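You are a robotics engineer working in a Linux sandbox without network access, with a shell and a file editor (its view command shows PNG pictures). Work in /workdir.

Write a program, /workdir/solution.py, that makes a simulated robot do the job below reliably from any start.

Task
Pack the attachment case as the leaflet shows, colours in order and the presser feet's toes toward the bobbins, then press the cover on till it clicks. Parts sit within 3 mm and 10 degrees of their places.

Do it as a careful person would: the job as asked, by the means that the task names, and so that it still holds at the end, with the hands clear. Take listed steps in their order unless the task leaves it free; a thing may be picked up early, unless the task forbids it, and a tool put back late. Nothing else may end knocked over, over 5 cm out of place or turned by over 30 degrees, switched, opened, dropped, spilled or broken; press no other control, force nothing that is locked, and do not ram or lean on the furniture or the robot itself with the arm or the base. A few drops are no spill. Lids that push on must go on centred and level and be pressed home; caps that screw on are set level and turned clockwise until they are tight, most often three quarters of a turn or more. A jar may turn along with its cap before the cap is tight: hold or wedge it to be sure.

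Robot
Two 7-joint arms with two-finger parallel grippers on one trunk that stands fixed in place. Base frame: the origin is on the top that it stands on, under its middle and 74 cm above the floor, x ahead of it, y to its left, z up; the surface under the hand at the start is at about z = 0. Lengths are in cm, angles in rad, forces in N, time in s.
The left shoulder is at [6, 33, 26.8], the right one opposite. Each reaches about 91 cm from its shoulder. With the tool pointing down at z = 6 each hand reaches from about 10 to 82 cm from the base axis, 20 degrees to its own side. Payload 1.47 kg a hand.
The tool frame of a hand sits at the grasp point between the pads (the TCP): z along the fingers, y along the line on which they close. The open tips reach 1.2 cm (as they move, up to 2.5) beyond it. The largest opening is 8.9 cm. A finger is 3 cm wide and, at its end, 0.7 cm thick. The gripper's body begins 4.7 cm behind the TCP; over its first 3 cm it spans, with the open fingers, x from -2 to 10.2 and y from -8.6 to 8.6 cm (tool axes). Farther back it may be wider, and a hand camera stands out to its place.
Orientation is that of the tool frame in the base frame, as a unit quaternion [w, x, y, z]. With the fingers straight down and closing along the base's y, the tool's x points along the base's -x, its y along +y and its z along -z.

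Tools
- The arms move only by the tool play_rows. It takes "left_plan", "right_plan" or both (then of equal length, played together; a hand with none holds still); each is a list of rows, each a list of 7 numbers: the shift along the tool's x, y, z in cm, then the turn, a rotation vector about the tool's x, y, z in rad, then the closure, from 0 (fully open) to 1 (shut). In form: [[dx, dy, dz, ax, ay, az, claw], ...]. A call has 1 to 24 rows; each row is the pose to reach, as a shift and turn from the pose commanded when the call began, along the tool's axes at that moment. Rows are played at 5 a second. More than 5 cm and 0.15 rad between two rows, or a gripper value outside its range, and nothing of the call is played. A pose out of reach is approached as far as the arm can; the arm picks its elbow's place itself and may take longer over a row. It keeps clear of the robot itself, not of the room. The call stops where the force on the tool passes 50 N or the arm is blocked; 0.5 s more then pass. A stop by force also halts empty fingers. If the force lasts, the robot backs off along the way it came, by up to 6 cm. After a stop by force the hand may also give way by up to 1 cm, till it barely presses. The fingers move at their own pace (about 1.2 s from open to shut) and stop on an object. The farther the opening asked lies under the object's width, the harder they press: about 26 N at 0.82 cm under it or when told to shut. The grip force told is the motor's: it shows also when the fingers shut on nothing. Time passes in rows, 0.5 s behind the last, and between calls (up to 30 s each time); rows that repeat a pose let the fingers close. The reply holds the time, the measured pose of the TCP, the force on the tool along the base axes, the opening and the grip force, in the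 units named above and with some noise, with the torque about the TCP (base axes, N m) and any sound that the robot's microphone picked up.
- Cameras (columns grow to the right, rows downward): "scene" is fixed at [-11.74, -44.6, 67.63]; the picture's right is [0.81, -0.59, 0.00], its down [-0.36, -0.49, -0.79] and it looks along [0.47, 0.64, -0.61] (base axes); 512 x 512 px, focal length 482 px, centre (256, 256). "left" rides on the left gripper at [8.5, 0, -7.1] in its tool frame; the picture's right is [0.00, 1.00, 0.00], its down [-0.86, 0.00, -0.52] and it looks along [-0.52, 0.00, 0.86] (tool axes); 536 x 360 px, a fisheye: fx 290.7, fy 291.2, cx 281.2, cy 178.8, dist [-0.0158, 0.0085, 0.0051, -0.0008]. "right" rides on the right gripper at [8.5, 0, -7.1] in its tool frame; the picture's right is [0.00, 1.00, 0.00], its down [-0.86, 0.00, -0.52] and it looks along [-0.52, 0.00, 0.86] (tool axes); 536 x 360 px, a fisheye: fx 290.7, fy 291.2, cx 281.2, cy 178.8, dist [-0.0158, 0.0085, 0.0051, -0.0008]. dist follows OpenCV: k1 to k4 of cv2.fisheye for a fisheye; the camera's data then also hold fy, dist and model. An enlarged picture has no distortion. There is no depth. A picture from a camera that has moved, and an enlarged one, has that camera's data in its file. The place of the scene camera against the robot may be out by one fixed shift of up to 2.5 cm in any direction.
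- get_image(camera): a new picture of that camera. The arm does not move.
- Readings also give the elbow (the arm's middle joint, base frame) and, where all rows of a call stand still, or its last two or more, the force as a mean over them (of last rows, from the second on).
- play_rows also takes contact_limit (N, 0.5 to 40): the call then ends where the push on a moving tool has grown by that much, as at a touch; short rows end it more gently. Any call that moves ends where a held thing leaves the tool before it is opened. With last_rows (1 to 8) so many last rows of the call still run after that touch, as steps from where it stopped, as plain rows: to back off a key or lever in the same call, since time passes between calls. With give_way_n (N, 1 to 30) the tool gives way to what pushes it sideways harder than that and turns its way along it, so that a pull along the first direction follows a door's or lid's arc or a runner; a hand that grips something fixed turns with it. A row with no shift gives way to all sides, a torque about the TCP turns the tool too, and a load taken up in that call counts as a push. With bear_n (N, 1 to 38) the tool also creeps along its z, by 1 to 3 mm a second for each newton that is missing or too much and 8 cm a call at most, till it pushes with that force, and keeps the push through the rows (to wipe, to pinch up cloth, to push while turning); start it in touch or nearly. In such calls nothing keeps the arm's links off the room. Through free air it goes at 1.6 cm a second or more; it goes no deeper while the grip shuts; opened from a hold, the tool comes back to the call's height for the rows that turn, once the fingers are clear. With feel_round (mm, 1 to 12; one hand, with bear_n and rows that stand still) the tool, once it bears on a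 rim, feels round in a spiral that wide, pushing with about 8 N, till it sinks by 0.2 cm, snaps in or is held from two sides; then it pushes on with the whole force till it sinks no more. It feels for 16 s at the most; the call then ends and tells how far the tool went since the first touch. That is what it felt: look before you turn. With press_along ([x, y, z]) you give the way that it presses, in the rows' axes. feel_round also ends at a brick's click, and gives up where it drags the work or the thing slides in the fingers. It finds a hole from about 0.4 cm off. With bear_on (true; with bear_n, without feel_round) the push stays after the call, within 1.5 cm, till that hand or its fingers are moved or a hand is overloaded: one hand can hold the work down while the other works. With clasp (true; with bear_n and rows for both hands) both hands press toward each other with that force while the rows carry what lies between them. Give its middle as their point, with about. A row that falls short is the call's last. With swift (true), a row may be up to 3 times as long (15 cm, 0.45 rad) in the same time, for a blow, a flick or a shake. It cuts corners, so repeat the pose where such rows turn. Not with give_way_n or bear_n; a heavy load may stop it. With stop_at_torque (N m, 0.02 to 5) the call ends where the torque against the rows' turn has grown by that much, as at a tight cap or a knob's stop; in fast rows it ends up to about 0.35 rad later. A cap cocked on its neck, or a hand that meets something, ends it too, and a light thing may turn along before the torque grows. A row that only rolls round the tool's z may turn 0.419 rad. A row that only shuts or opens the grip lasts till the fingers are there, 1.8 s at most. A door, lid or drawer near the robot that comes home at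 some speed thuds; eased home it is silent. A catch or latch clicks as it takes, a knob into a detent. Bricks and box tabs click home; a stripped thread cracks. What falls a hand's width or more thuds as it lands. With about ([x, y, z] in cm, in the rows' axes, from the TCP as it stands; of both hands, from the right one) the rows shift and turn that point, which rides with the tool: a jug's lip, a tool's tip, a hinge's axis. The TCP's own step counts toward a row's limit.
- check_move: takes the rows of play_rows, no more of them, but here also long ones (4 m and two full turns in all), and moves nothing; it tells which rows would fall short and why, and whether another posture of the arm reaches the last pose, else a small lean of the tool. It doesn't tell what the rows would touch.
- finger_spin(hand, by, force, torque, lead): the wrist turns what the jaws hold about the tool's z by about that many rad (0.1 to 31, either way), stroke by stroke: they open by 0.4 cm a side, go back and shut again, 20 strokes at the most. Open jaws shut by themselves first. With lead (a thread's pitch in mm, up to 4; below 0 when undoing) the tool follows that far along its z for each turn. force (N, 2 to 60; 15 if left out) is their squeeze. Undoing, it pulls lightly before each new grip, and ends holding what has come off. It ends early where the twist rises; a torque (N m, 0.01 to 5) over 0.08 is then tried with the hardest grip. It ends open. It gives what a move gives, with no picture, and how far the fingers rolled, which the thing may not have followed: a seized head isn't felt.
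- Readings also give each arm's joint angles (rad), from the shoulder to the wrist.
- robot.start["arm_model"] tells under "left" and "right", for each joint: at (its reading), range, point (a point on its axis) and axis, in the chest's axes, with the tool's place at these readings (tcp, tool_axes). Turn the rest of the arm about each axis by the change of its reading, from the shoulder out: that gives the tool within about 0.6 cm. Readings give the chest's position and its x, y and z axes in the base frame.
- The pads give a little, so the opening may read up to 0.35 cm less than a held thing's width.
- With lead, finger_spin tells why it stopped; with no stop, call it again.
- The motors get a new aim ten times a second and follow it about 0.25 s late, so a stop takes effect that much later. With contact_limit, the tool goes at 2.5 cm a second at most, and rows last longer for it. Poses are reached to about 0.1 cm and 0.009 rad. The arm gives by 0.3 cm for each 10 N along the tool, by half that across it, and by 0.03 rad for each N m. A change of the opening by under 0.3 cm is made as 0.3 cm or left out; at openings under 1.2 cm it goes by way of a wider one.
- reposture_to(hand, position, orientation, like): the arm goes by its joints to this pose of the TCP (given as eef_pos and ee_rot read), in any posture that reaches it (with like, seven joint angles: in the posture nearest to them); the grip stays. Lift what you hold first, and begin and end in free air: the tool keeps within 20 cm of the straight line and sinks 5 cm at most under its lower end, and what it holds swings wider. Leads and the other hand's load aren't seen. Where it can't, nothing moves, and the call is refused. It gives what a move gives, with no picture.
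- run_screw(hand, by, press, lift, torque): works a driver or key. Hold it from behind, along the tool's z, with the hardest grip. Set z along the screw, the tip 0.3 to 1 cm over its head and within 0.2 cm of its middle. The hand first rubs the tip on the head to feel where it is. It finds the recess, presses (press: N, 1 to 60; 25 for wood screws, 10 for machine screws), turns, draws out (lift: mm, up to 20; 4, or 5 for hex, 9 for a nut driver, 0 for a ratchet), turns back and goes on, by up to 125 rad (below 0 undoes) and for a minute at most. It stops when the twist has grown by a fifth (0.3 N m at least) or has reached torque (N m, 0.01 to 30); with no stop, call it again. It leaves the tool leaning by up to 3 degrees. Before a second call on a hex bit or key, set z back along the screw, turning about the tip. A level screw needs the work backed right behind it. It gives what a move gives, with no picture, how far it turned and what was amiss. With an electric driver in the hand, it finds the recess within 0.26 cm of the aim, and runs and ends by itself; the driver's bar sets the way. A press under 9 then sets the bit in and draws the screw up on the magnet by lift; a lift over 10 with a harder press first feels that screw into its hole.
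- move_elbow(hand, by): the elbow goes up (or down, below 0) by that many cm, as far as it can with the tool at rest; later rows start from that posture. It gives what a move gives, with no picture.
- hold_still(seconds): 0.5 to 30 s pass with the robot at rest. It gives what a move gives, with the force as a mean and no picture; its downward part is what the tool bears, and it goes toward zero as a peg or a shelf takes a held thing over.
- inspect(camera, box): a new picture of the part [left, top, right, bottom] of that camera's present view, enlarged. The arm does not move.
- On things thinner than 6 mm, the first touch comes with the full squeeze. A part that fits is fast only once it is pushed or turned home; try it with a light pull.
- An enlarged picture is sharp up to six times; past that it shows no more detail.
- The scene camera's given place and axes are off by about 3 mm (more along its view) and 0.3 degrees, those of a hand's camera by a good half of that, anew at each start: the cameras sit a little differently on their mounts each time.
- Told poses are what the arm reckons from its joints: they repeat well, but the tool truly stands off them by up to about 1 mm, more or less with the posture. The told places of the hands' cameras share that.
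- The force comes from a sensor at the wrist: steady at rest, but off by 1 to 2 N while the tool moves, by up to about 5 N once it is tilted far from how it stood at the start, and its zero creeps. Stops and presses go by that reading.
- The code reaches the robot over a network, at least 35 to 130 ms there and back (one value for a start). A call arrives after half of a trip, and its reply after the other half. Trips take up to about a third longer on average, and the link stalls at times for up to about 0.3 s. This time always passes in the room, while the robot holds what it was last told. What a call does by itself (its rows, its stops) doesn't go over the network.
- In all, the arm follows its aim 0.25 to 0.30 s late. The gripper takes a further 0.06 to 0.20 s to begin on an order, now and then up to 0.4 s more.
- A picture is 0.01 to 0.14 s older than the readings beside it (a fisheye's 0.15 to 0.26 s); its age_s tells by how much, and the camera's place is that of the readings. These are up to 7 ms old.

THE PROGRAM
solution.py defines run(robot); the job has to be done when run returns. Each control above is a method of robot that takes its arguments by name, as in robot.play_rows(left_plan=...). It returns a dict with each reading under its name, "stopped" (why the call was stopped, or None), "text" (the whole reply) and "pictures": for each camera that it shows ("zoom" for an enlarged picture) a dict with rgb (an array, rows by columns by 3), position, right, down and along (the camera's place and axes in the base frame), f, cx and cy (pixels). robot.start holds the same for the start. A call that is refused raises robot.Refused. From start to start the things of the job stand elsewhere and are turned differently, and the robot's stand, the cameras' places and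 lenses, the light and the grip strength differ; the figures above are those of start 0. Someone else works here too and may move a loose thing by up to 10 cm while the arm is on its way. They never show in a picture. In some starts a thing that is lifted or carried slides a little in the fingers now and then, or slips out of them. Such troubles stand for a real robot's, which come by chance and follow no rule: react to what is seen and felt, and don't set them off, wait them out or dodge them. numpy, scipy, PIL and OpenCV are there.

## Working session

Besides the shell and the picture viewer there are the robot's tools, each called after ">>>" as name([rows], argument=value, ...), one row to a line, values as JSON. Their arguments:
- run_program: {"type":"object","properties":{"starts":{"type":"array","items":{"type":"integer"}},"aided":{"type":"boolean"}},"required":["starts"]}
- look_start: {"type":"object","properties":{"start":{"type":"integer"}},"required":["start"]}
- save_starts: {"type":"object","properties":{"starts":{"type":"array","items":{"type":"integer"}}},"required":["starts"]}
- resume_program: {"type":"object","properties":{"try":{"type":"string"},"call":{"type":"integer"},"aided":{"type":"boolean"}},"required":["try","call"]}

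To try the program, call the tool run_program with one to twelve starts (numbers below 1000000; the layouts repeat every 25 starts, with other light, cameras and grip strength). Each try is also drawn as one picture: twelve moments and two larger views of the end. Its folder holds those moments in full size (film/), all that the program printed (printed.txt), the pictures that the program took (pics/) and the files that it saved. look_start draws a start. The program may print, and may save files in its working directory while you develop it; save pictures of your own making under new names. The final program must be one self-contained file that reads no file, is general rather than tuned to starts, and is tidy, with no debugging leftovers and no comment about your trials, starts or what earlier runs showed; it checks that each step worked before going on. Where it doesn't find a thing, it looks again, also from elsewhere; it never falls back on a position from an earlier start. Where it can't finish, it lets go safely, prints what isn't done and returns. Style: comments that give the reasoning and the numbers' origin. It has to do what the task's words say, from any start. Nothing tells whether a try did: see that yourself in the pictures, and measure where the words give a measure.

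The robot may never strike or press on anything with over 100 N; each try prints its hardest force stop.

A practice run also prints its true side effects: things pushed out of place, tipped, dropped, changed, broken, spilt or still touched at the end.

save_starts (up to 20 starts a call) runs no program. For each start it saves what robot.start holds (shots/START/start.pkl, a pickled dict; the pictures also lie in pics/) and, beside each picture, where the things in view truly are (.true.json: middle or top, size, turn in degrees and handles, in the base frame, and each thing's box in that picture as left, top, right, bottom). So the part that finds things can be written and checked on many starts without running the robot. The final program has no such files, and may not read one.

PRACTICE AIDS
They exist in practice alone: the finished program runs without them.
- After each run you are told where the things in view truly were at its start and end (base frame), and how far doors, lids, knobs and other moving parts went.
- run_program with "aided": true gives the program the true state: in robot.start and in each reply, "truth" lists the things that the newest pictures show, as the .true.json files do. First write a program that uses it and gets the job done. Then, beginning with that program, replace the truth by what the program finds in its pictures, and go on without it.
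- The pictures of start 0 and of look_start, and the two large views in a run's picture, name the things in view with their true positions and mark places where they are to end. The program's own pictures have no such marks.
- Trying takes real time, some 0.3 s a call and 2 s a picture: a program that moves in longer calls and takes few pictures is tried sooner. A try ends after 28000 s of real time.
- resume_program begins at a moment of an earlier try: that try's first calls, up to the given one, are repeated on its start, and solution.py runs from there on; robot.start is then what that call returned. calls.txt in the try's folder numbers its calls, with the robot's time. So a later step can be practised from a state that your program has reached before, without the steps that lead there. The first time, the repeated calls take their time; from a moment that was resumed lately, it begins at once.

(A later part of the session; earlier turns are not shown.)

```bash
cd /workdir && cat src/a_geom.py src/b_view.py src/c_things.py
```

```text
from collections import namedtuple
from functools import cached_property, lru_cache
from itertools import islice, product

import cv2
import numpy as np
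from scipy.ndimage import gaussian_filter1d, maximum_filter1d
from scipy.optimize import least_squares
from scipy.spatial import ConvexHull
from scipy.spatial.transform import Rotation

PI = np.pi
EX, EY, EZ = np.eye(3)


# ----------------------------------------------------------------------------
# Poses: 4 x 4 matrices, lengths in cm
# ----------------------------------------------------------------------------

def pose(position=(0, 0, 0), turn=(0, 0, 0)):
    """A pose from a position and a rotation vector."""
    T = np.eye(4)
    T[:3, :3] = cv2.Rodrigues(np.asarray(turn, float))[0]
    T[:3, 3] = position
    return T


def upright(x, y, z, yaw=0.0):
    return pose((x, y, z), (0, 0, yaw))


def inverse(T):
    inv = np.eye(4)
    inv[:3, :3] = T[:3, :3].T
    inv[:3, 3] = -T[:3, :3].T @ T[:3, 3]
    return inv


def apply(T, points):
    return np.asarray(points, float) @ T[:3, :3].T + T[:3, 3]


def turn_of(T):
    return Rotation.from_matrix(T[:3, :3]).as_rotvec()


def yaw_of(T):
    return np.arctan2(T[1, 0] - T[0, 1], T[0, 0] + T[1, 1])


def lean_of(T):
    return np.arccos(np.clip(T[2, 2], -1, 1))


def shifted(T, by):
    """The same pose moved along the base axes."""
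    return pose(by) @ T


def turned(T, point, turn):
    """The same pose turned about a point, by a rotation vector in the base axes."""
    return pose(point, turn) @ pose(-point) @ T


def between(a, b, cm, rad=0.13):
    """Even steps from pose a (left out) to pose b; play_rows takes 0.15 rad a row at most."""
    shift, turn = b[:3, 3] - a[:3, 3], turn_of(inverse(a) @ b)
    n = int(max(norm(shift) / cm, norm(turn) / rad)) + 1
    return [shifted(a @ pose(turn=turn * k / n), shift * k / n) for k in range(1, n + 1)]


def wrap(angle):
    return (angle + PI) % (2 * PI) - PI


def norm(v):
    return np.linalg.norm(v, axis=-1)


def unit(v):
    return v / (norm(v)[..., None] + 1e-12)


def first(pair):
    """The key by which (score, thing) and (cost, thing) pairs are sorted."""
    return pair[0]


# ----------------------------------------------------------------------------
# Shapes: sampled edges for the camera, simple solids for hiding and clearance
# ----------------------------------------------------------------------------

# Weights of an edge as an outline and as a crease. A rounded crease is only a soft
# band with a wandering highlight; an inner corner can never be an outline.
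SHARP, SOFT, OUTLINE, INNER = (1, 1), (1, 0.15), (1, 0), (0, 1)


class Shape:
    """A thing's edges and solids in its own frame (origin under its middle).

    Each edge sample holds its point, its direction, the normals of the two
    faces that meet there, the radius it is rounded with, and two weights:
    for when it shows as an outline (one face in view) and as a crease (both).
    """

    def __init__(self, step):
        self.step = step
        self.edges = np.zeros((0, 15))
        self.solids = []

    def _add(self, point, along, face_a, face_b, radius, shows):
        n = len(point)
        columns = [np.broadcast_to(v, (n, 3)) for v in (point, along, face_a, face_b)]
        self.edges = np.vstack([self.edges, np.hstack(columns + [np.tile([radius, *shows], (n, 1))])])

    def line(self, a, b, face_a, face_b, radius=0.0, shows=SOFT):
        a, b = np.array(a, float), np.array(b, float)
        length = norm(b - a)
        # The ends are left out: corners are blunt and confuse the edge search.
        trim = min(radius + 0.4 * self.step, length / 2) / length
        t = np.linspace(trim, 1 - trim, max(2, round(length / self.step)))
        axis = a + t[:, None] * (b - a) - radius * (np.array(face_a) + face_b)
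        self._add(axis, (b - a) / length, face_a, face_b, radius, shows)

    def rim(self, x, y, w, l, z, face, radius=0.0, hole=False, shows=SOFT):
        """The four level edges of a rectangle whose level face looks along face."""
        for out, side, a, b in ((EX, EY, w, l), (EY, EX, l, w)):
            for sign in (-1, 1):
                middle = np.array([x, y, z]) + sign * out * a / 2
                wall = -sign * out if hole else sign * out
                self.line(middle - side * b / 2, middle + side * b / 2, wall, face, radius, shows)

    def posts(self, x, y, w, l, z0, z1, radius=0.0):
        for i in (-1, 1):
            for j in (-1, 1):
                corner = (x + i * w / 2, y + j * l / 2)
                self.line((*corner, z0), (*corner, z1), i * EX, j * EY, radius)

    def block(self, x, y, w, l, z0, z1, radius=0.0):
        """A box; one that starts above z = 0 stands on another and has no lower rim."""
        self.rim(x, y, w, l, z1, EZ, radius)
        if z0 == 0:
            self.rim(x, y, w, l, z0, -EZ, radius)
        self.posts(x, y, w, l, z0, z1, radius)
        self.box(x, y, w, l, z0, z1)

    def ring(self, x, y, r, z, face_a, face_b, shows=SHARP):
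        """A level circle; its faces are given as (outward, upward)."""
        n = max(10, round(2 * PI * r / self.step))
        angle = np.arange(n) * 2 * PI / n
        out = np.stack([np.cos(angle), np.sin(angle), 0 * angle], 1)
        faces = [unit(out * f[0] + EZ * f[1]) for f in (face_a, face_b)]
        self._add(out * r + (x, y, z), np.cross(EZ, out), *faces, 0.0, shows)

    def cone(self, x, y, r0, r1, z0, z1):
        self.solids.append(("cone", x, y, r0, r1, z0, z1))

    def box(self, x, y, w, l, z0, z1):
        self.solids.append(("box", x, y, w / 2, l / 2, z0, z1))

    def lathe(self, *profile):
        """A turned body from (radius, height, weights of that ring), bottom to top."""
        pairs = list(zip(profile, profile[1:]))
        faces = [(0, -1)] + [(b[1] - a[1], a[0] - b[0]) for a, b in pairs] + [(0, 1)]
        for i, (r, z, shows) in enumerate(profile):
            self.ring(0, 0, r, z, faces[i], faces[i + 1], shows)
        for a, b in pairs:
            self.cone(0, 0, a[0], b[0], a[1], b[1])

    def include(self, other, x, y, z, weight=1.0, above=0.0):
        """Takes in another shape's solids, and those of its edges that are above a height."""
        edges = (other.edges + np.r_[x, y, z, np.zeros(12)]) * np.r_[np.ones(13), weight, weight]
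        self.edges = np.vstack([self.edges, edges[edges[:, 2] > above]])
        self.solids += [(kind, x0 + x, y0 + y, a, b, z0 + z, z1 + z) for kind, x0, y0, a, b, z0, z1 in other.solids]

    def corners(self):
        """For each solid, points whose convex hull it is."""
        square = np.array([(-1, -1), (-1, 1), (1, 1), (1, -1)])
        circle = np.array([(np.cos(a), np.sin(a)) for a in np.arange(16) * PI / 8])
        for kind, x, y, a, b, z0, z1 in self.solids:
            ends = (square * (a, b),) * 2 if kind == "box" else (circle * a, circle * b)
            yield np.vstack([np.c_[end + (x, y), np.full(len(end), z)] for end, z in zip(ends, (z0, z1))])

    @cached_property
    def hull(self):
        return np.vstack(list(self.corners()))

    @cached_property
    def bounds(self):
        return self.hull.min(0), self.hull.max(0)

    def lowest(self, T):
        return apply(T, self.hull)[:, 2].min()

    def skin(self, step):
        """Points about step apart on the solids' surfaces."""
        points = []
        for kind, x, y, a, b, z0, z1 in self.solids:
            spread = [np.linspace(-1, 1, int(size / step) + 2) for size in (2 * a, 2 * b, z1 - z0)]
            if kind == "box":
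                grid = np.stack(np.meshgrid(*spread), -1).reshape(-1, 3)
                grid = grid[abs(grid).max(1) > 0.999] * (a, b, 1)
            else:
                angle, t = (v.ravel() for v in np.meshgrid(np.arange(0, 2 * PI, step / max(a, b)), spread[2]))
                r = a + (b - a) * (t + 1) / 2
                grid = np.c_[r * np.cos(angle), r * np.sin(angle), t]
            points.append(grid * (1, 1, (z1 - z0) / 2) + (x, y, (z0 + z1) / 2))
        return np.vstack(points)

    def distance(self, points):
        """Distance of points from the solids, below 0 inside."""
        best = np.full(points.shape[:-1], np.inf)
        for kind, x, y, a, b, z0, z1 in self.solids:
            dx, dy, z = points[..., 0] - x, points[..., 1] - y, points[..., 2]
            gaps = [abs(z - (z0 + z1) / 2) - (z1 - z0) / 2]
            if kind == "box":
                gaps += [abs(dx) - a, abs(dy) - b]
            else:
                gaps.append(np.hypot(dx, dy) - a - (b - a) * np.clip((z - z0) / (z1 - z0), 0, 1))
            outside = np.sqrt(sum(np.maximum(g, 0) ** 2 for g in gaps))
            best = np.minimum(best, outside + np.minimum(np.maximum.reduce(gaps), 0))
        return best

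    def outline(self, eye):
        """Points, directions and weights of all edges as seen from eye; hidden ones weigh 0."""
        point, along, face_a, face_b = (self.edges[:, i:i + 3] for i in (0, 3, 6, 9))
        radius, as_outline, as_crease = self.edges[:, 12:].T
        sight = unit(eye - point)
        front_a, front_b = (face_a * sight).sum(1) > 0, (face_b * sight).sum(1) > 0
        crease = front_a & front_b
        # A rounded outline lies where the sight grazes it.
        graze = unit(np.cross(along, sight))
        graze *= np.sign((graze * (face_a + face_b)).sum(1))[:, None]
        point = point + radius[:, None] * np.where(crease[:, None], unit(face_a + face_b), graze)
        weight = crease * as_crease + (front_a ^ front_b) * as_outline
        # The solids have sharp corners, so sight lines start from just outside them.
        start = point + 0.6 * radius[:, None] * (face_a + face_b)
        for flank, way, shows in self._flanks(eye):
            point, start, along = np.vstack([point, flank]), np.vstack([start, flank]), np.vstack([along, way])
            weight = np.append(weight, np.full(len(flank), shows))
        return point, along, weight * ~self.blocks(start, eye, 0.012)

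    def _flanks(self, eye):
        """The two straight outlines of each cone: where the sight is tangent to it."""
        for kind, x, y, r0, r1, z0, z1 in self.solids:
            if kind == "cone":
                t = np.linspace(0.1, 0.9, max(2, round((z1 - z0) / self.step)))[:, None]
                cosine = (r0 + (r1 - r0) * (eye[2] - z0) / (z1 - z0)) / (np.hypot(eye[0] - x, eye[1] - y) + 1e-9)
                for side in (-1, 1):
                    angle = np.arctan2(eye[1] - y, eye[0] - x) + side * np.arccos(np.clip(cosine, -1, 1))
                    out = np.array([np.cos(angle), np.sin(angle), 0])
                    a, b = out * r0 + (x, y, z0), out * r1 + (x, y, z1)
                    yield a + t * (b - a), np.tile(unit(b - a), (len(t), 1)), float(abs(cosine) < 0.9)

    def blocks(self, points, eye, depth):
        """Whether the sight from each point to the eye runs deeper than depth through a solid."""
        ray = eye - points + 1e-9
        hit = np.zeros(len(points), bool)
        for kind, x, y, a, b, z0, z1 in self.solids:
            half = np.array([*((a, b) if kind == "box" else [max(a, b)] * 2), (z1 - z0) / 2]) - depth
            ends = (np.array([-half, half])[:, None] + (x, y, (z0 + z1) / 2) - points) / ray
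            enter, leave = np.maximum(ends.min(0).max(1), 0), np.minimum(ends.max(0).min(1), 1)
            through = enter < leave
            if kind == "cone":
                p = points[:, None] + ray[:, None] * np.linspace(enter, leave, 9).T[..., None]
                radius = a + (b - a) * (p[..., 2] - z0) / (z1 - z0)
                through &= (np.hypot(p[..., 0] - x, p[..., 1] - y) < radius - depth).any(1)
            hit |= through
        return hit


# ----------------------------------------------------------------------------
# Pictures, and fitting a shape's edges to them
# ----------------------------------------------------------------------------

FEW_EDGES = 30  # fewer samples than this, half a bobbin's rim, can fit by chance and count for less


class View:
    """A picture, its camera's pose, and the (shape, pose) pairs known to stand in the way."""

    def __init__(self, picture, camera, screens=()):
        self.data = picture
        self.image = picture["rgb"].astype(np.float32)
        self.smooth = cv2.GaussianBlur(self.image, (0, 0), 1.0)
        self.camera = camera
        self.screens = list(screens)
        self._lines = {}

    @property
    def eye(self):
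        return self.camera[:3, 3]

    def pixels(self, points):
        """Array coordinates (column, row) of points; the told centre counts from a pixel's corner."""
        c = (np.asarray(points, float) - self.eye) @ self.camera[:3, :3]
        if self.data.get("model") == "fisheye":
            r = np.hypot(c[..., 0], c[..., 1]) + 1e-9
            angle = np.minimum(np.arctan2(r, c[..., 2]), 1.5)
            scale = angle * np.polyval([*self.data["dist"][::-1], 1], angle ** 2) / r
        else:
            scale = 1 / np.maximum(c[..., 2], 1e-3)
        focal = (self.data["f"], self.data.get("fy", self.data["f"]))
        return c[..., :2] * scale[..., None] * focal + (self.data["cx"] - 0.5, self.data["cy"] - 0.5)

    def inside(self, uv, border=0):
        rows, columns = self.image.shape[:2]
        return ((uv >= border) & (uv <= (columns - 1 - border, rows - 1 - border))).all(-1)

    def sample(self, uv):
        uv = uv.astype(np.float32)
        return cv2.remap(self.image, uv[..., 0], uv[..., 1], cv2.INTER_LINEAR,
                         borderMode=cv2.BORDER_REPLICATE)

    def scale_at(self, point):
        """Pixels per cm at a point."""
        return self.data["f"] / norm(point - self.eye)

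    def sees(self, points):
        """Which points are in the picture and, with 0.3 mm to spare, behind none of the screens."""
        seen = self.inside(self.pixels(points), 4)
        for shape, T in self.screens:
            back = inverse(T)
            seen &= ~shape.blocks(apply(back, points), apply(back, self.eye), -0.03)
        return seen

    def edges_of(self, shape, T):
        """A posed shape's visible edges: points, pixels, normals in the picture, weights."""
        point, along, weight = shape.outline(apply(inverse(T), self.eye))
        point, along, weight = apply(T, point[weight > 0]), along[weight > 0] @ T[:3, :3].T, weight[weight > 0]
        seen = self.sees(point)
        point, along, uv = point[seen], along[seen], self.pixels(point[seen])
        run = self.pixels(point + 0.01 * along) - uv
        # An edge that is seen end-on is short in the picture, and counts as little.
        length = np.minimum(norm(run) / (0.01 * self.scale_at(point)), 1)
        return point, uv, unit(run)[:, ::-1] * (1, -1), weight[seen] * length

    def nearest_edges(self, uv, normal, reach):
        """Offset (px) along each normal to the likeliest edge, and its strength from 0 to 1."""
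        t = np.arange(-int(2.5 * reach + 4), int(2.5 * reach + 4) + 1)
        lines = uv[:, None] + normal[:, None] * t[:, None]
        along = (normal[:, ::-1] * (-1, 1))[:, None]
        # Three parallel lines, 2 px apart, average the grain out.
        profile = sum(self.sample(lines + k * along) for k in (-2, 0, 2)) / 3
        slope = norm(gaussian_filter1d(profile, 1.0, axis=1, order=1))
        peak = (slope[:, 1:-1] >= slope[:, :-2]) & (slope[:, 1:-1] > slope[:, 2:])
        merit = peak * (edge_strength(slope) * slope ** 0.3)[:, 1:-1] * np.exp(-t[1:-1] ** 2 / (2 * reach ** 2))
        row, i = np.arange(len(uv)), merit.argmax(1) + 1
        left, top, right = slope[row, i - 1], slope[row, i], slope[row, i + 1]
        offset = t[i] + np.clip(0.5 * (left - right) / np.minimum(left - 2 * top + right, -1e-6), -1, 1)
        return offset, edge_strength(top) * (merit.max(1) > 0)

    def line_field(self, blur):
        """Per pixel, the nearby edges' strength times exp(2i * their normal's angle).

        Doubling the angle makes light-to-dark equal dark-to-light (bare metal shows
        both), and lets clutter of all directions cancel.
        """
        blur = round(max(blur, 1.0), 1)
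        if blur not in self._lines:
            gx, gy = (cv2.Sobel(self.smooth, cv2.CV_32F, i, 1 - i, scale=1 / 8) for i in (1, 0))
            doubled = ((gx + 1j * gy) ** 2).sum(2)
            slope = np.sqrt(abs(doubled))
            crest = slope / (cv2.dilate(slope, np.ones((3, 3))) + 1e-6)
            field = doubled / (abs(doubled) + 1e-6) * edge_strength(slope) * crest ** 4
            real, imag = (cv2.GaussianBlur(part.astype(np.float32), (0, 0), blur) for part in (field.real, field.imag))
            self._lines[blur] = (real + 1j * imag) * blur
        return self._lines[blur]


def edge_strength(slope):
    """Grain makes slopes of about 1 grey level a pixel, true edges 4 and more."""
    return slope ** 2 / (slope ** 2 + 3.0 ** 2)


def support(shape, T, view):
    """The share of a posed shape's visible edges that the picture bears out."""
    point, uv, normal, weight = view.edges_of(shape, T)
    if not len(point):
        return 0.0
    # The shapes are true to about 0.15 mm, the edge finder to a pixel.
    slack = np.hypot(1.0, 0.015 * view.scale_at(T[:3, 3]))
    offset, strength = view.nearest_edges(uv, normal, slack)
    return (weight * strength * np.exp(-(offset / slack) ** 2 / 2)).sum() / max(weight.sum(), FEW_EDGES)


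def fit(shape, start, views, spread, reach, frame=None):
    """The pose near start at which the shape's edges lie on those of the pictures.

    spread: how far (cm, rad) it may be off along and about the axes of frame.
    reach: how far (cm) edges are sought at first; this narrows to a pixel or two.
    """
    frame = start if frame is None else frame
    local, axes = inverse(frame) @ start, frame[:3, :3].T
    x, stiffness = np.zeros(6), 1 / np.array(spread, float) ** 2
    for wideness in [*np.linspace(1, 0, 7), 0]:
        T, A, b = frame @ pose(x[:3], x[3:]) @ local, np.diag(stiffness), -stiffness * x
        for view in views:
            point, uv, normal, weight = view.edges_of(shape, T)
            if len(point) < 6:
                continue
            scale = view.scale_at(T[:3, 3])
            last = np.hypot(1.0, 0.012 * scale)
            pixels = last * max(reach * scale / last, 1) ** wideness
            offset, strength = view.nearest_edges(uv, normal, pixels)
            # Neighbouring samples err together, so each counts as no better than the reach.
            weight = weight * strength / (1 + (offset / (0.6 * pixels)) ** 2) / pixels ** 2
            moves = [*axes, *(np.cross(axis, point - apply(frame, x[:3])) for axis in axes)]
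            J = np.stack([((view.pixels(point + 1e-4 * m) - uv) * normal).sum(1) / 1e-4 for m in moves], 1)
            A, b = A + J.T @ (weight[:, None] * J), b + J.T @ (weight * offset)
        x += np.linalg.solve(A, b)
    return frame @ pose(x[:3], x[3:]) @ local


def scan(shape, poses, view, span, step, directions=(EX, EY)):
    """Each pose slid by up to span along the directions to where it suits the picture best.

    Returns (score, pose) pairs, the best first. Over such short slides the
    outline keeps its look, so it is only shifted in the picture.
    """
    field = view.line_field(0.7 * step * view.scale_at(poses[0][:3, 3]))
    steps = np.arange(-round(span / step), round(span / step) + 1) * step
    slides = np.stack(np.meshgrid(*[steps] * len(directions)), -1).reshape(-1, len(directions)) @ directions
    found = []
    for T in poses:
        point, uv, normal, weight = view.edges_of(shape, T)
        if len(point) < 6:
            found.append((0.0, T))
            continue
        middle = point.mean(0)
        at = np.rint(uv + (view.pixels(middle + slides) - view.pixels(middle))[:, None]).astype(int)
        lines = field[np.clip(at[..., 1], 0, field.shape[0] - 1), np.clip(at[..., 0], 0, field.shape[1] - 1)]
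        score = (lines @ (weight * (normal[:, 0] - 1j * normal[:, 1]) ** 2)).real / max(weight.sum(), FEW_EDGES)
        found.append((score.max(), shifted(T, slides[score.argmax()])))
    return sorted(found, key=first, reverse=True)


# ----------------------------------------------------------------------------
# The things of the job. All sizes are measured from enlarged hand-camera views.
# ----------------------------------------------------------------------------

FOAM_TOP, POCKET_FLOOR, PEG_TOP, BASE_TOP = 1.57, 1.22, 2.5, 1.0
POCKET_PLAY = 0.06  # between a part and each wall of its pocket


def bobbin_shape():
    shape = Shape(0.1)
    shape.lathe((1.043, 0, SHARP), (1.043, 0.9, SHARP))
    for z, face in ((0, -1), (0.9, 1)):
        shape.ring(0, 0, 0.31, z, (-1, 0), (0, face))
    return shape


def foot_shape(width, length):
    """A sole with a needle slot in its toe (toward -y) and a forked shank near its heel."""
    shape = Shape(0.1)
    y, slot, fork = length / 2 - 0.85, 0.105, 0.175
    shape.block(0, 0, width, length, 0, 0.4, 0.09)
    shape.rim(0, y, 0.8, 1.0, 2.4, EZ, 0.055)
    shape.posts(0, y, 0.8, 1.0, 0.4, 2.4, 0.055)
    shape.box(0, y, 0.8, 1.0, 0.4, 1.5)
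    shape.rim(0, y, 0.8, 2 * fork, 1.5, EZ, shows=SHARP)
    for side in (-1, 1):
        shape.box(0, y + side * (0.5 + fork) / 2, 0.8, 0.5 - fork, 1.5, 2.4)
        shape.line((-0.4, y + side * fork, 2.4), (0.4, y + side * fork, 2.4), -side * EY, EZ, shows=SHARP)
        for other in (-1, 1):
            prong = (0.4 * other, y + side * fork)
            shape.line((*prong, 1.5), (*prong, 2.4), -side * EY, other * EX, shows=SHARP)
            z = 0.2 + 0.2 * other
            shape.line((side * slot, -length / 2, z), (side * slot, -0.21, z), -side * EX, other * EZ, shows=SHARP)
    return shape


def bobbin_case_shape():
    shape = Shape(0.1)
    shape.lathe((1.15, 0.1, SHARP), (1.15, 1.06, OUTLINE), (0.95, 1.36, SHARP))
    shape.block(0, 0, 1.8, 0.5, 1.36, 1.48, 0.04)
    return shape


def pack_shape():
    shape = Shape(0.12)
    shape.block(0, 0, 4.8, 2.2, 0, 1.5, 0.07)
    return shape


def oil_shape():
    shape = Shape(0.12)
    shape.lathe((1.3, 0.1, SHARP), (1.3, 2.4, SHARP), (0.65, 3.0, INNER), (0.65, 3.6, OUTLINE), (0.2, 4.2, SHARP))
    return shape


def guide_shape():
    shape = Shape(0.1)
    shape.block(0, 0, 1.9, 3.4, 0, 0.57, 0.09)
    shape.block(0, 0, 1.2, 2.6, 0.57, 1.6, 0.11)
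    shape.rim(0, 0, 1.2, 2.6, 0.57, EZ, shows=INNER)
    return shape


def handle_shape():
    """The cover's handle, in the cover's frame."""
    shape = Shape(0.15)
    shape.block(0, 0, 6.9, 1.58, 5.2, 7.0, 0.29)
    shape.rim(0, 0, 6.9, 1.58, 5.22, -EZ, 0.29)
    return shape


def cover_shape():
    """Of the clear shell only the top's rim shows well, and it hides nothing."""
    shape = Shape(0.5)
    shape.rim(0, 0, 20.16, 13.85, 5.2, EZ, shows=SHARP)
    shape.include(handle_shape(), 0, 0, 0)
    return shape


def leaflet_shape():
    """An A3 card that leans back by 27 degrees, from the middle of its foot; its prop ends 19.3 cm behind."""
    shape = Shape(1.0)
    top, front = np.array([0, 13.5, 26.5]), unit(np.array([0, -26.5, 13.5]))
    for end, out in ((0 * top, -unit(top)), (top, unit(top))):
        shape.line(end - 21 * EX, end + 21 * EX, front, out, shows=SHARP)
    for side in (-1, 1):
        shape.line(side * 21 * EX, top + side * 21 * EX, front, side * EX, shows=SHARP)
    return shape


def leaflet_body():
    """The leaflet as a stair of boxes, 0.3 cm too large for the error of its pose."""
    shape = Shape(1.0)
    for z in np.arange(0, 27, 1.5):
        front = z * 13.5 / 26.5 - 0.3
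        shape.box(0, (front + 19.6) / 2, 42.6, 19.6 - front, z, z + 1.5)
    return shape


def case_shape(parts, contents):
    """The case with the edges of those seats that are still empty and, if asked for, of the parts in the others."""
    shape = Shape(0.5)
    shape.block(0, 0, 21, 14.6, 0, BASE_TOP, 0.12)
    shape.rim(0, 0, 19.6, 13.2, FOAM_TOP, EZ, shows=OUTLINE)
    shape.step = 0.25
    for part in parts:
        x, y, z = part.seat[:3, 3]
        half = np.array(part.shape.solids[0][3:5]) + POCKET_PLAY
        if part.packed:
            if contents:
                # Their edges are sampled three times as densely as the case's.
                shape.include(part.shape, x, y, z, 0.3, FOAM_TOP - 0.01)
        elif part.on_peg:
            shape.ring(x, y, 0.157, PEG_TOP, (1, 1), (0, 1))
        else:
            # A pale floor shows against the dark foam: up to the near rim, and to the foot of the far wall.
            for z, shows in ((FOAM_TOP, OUTLINE), (POCKET_FLOOR, INNER)):
                if part.round:
                    shape.ring(x, y, half[0], z, (-1, 0), (0, 1), shows)
                else:
                    shape.rim(x, y, *2 * half, z, EZ, hole=True, shows=shows)
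    return shape


class Part:
    """A thing of the job, and what is known of where it is: its pose T, or None.

    seat: its place in the case's frame (x to the robot's right, y away from it).
    alike: the turn about z after which it looks the same; 0 for any.
    holds: (direction in which the jaws may close, width there); 'None' is any direction.
    pinch: the point between the fingertips, in its own frame.
    hue: of its colour, in degrees; None for bare metal and black.
    shown: how far toward the camera it is held from the fingers' middle, lest they hide it.
    """

    def __init__(self, name, shape, seat, alike, holds, pinch, hue=None, shown=0.0):
        self.name, self.shape, self.body, self.seat = name, shape, shape, pose(seat)
        self.alike, self.holds, self.pinch, self.hue, self.shown = alike, holds, np.array(pinch, float), hue, shown
        self.round = any(direction is None for direction, _ in holds)
        self.on_peg = seat[2] == FOAM_TOP  # bobbins: they have no upside
        self.lettered = name.endswith("pack")
        self.T, self.merit, self.packed = None, 0.0, False
        self.last_seen, self.steps, self.failed, self.stops = None, 0, [], []

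    @property
    def middle(self):
        return np.mean(self.body.bounds, 0)

    @property
    def place(self):
        return apply(self.T, self.middle)

    @property
    def standing(self):
        return lean_of(self.T) < 0.06

    def lose(self):
        if self.merit == 1:
            self.last_seen = self.place
        self.T, self.merit, self.packed = None, 0.0, False

    def aligned(self, T, like):
        """Of the poses that look the same as T, the one whose yaw is nearest to that of like."""
        turn = yaw_of(inverse(T) @ like)
        return T @ pose(turn=(self.alike * round(turn / self.alike) if self.alike else turn) * EZ)


def job_parts():
    """The parts in the leaflet's order, with the seats that it shows for them."""
    parts = []
    for i, (colour, hue) in enumerate((("red", 0), ("yellow", 50), ("green", 140), ("blue", 220))):
        parts.append(Part(colour + " bobbin", bobbin_shape(), (-7.5 + 3.6 * i, -4.5, FOAM_TOP), 0,
                          [(None, 2.1)], (0, 0, 0.2), hue))
    for name, x, size, hue in (("zip", -7.7, (1.1, 3.6), None), ("gliding", -4.1, (1.6, 3.0), None),
                               ("hemming", -0.5, (2.2, 2.5), 42)):
        parts.append(Part(name + " foot", foot_shape(*size), (x, -0.2, POCKET_FLOOR), 2 * PI,
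                          [(PI / 2, 1.0), (0, 0.8)], (0, size[1] / 2 - 0.85, 0.9), hue, 0.8))
    for y in (-4.3, -0.3):
        parts.append(Part("bobbin case", bobbin_case_shape(), (7.4, y, POCKET_FLOOR), PI,
                          [(None, 2.3)], (0, 0, 0.5)))
    for colour, x, hue in (("orange", -6.4, 25), ("purple", -0.2, 290)):
        parts.append(Part(colour + " needle pack", pack_shape(), (x, 4.4, POCKET_FLOOR), PI,
                          [(PI / 2, 2.2), (0, 4.8)], (0, 0, 0.55), hue))
    parts.append(Part("oil bottle", oil_shape(), (7.0, 4.0, POCKET_FLOOR), 0, [(None, 2.6)], (0, 0, 0.7), 50))
    parts.append(Part("seam guide", guide_shape(), (3.4, -0.2, POCKET_FLOOR), PI,
                      [(0, 1.2), (PI / 2, 2.6)], (0, 0, 0.75), None, 0.7))
    return parts


def job_cover():
    cover = Part("cover", cover_shape(), (0, 0, BASE_TOP), PI, [(PI / 2, 1.6), (0, 6.9)], (0, 0, 5.4), 220)
    cover.body = Shape(1)
    cover.body.box(0, 0, 20.4, 14, 0, 5.2)
    cover.body.box(0, 0, 6.9, 1.6, 5.2, 7.0)
    return cover


def job_case(parts):
    case = Part("case", Shape(1), (0, 0, 0), 2 * PI, [], (0, 0, 0))
    case.body.box(0, 0, 21, 14.6, 0, BASE_TOP)
    case.body.box(0, 0, 19.6, 13.2, 0, FOAM_TOP)
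    for part in parts:
        if part.on_peg:
            case.body.cone(*part.seat[:2, 3], 0.27, 0.27, FOAM_TOP, PEG_TOP)
    return case


def tip_reach(gap):
    """How far the fingertips reach beyond the TCP: they swing on 5.5 cm links, 1.24 when open."""
    return 1.24 + np.sqrt(5.5 ** 2 - (gap / 2 - 0.9) ** 2) - 4.204


def gripper_shape(gap):
    """Fingertips, fingers, knuckles, body and camera in the tool frame."""
    shape, tip = Shape(1), tip_reach(gap)
    for side in (-1, 1):
        for width, thick, z0, z1 in ((3, 0.75, tip - 1.25, tip), (3, 1.4, tip - 4, tip - 1.25), (3.4, 4.2, -4.7, tip - 4)):
            shape.box(0, side * (gap + thick) / 2, width, thick, z0, z1)
    shape.box(0, 0, 7, 10.4, -12, -4.7)
    return shape
```

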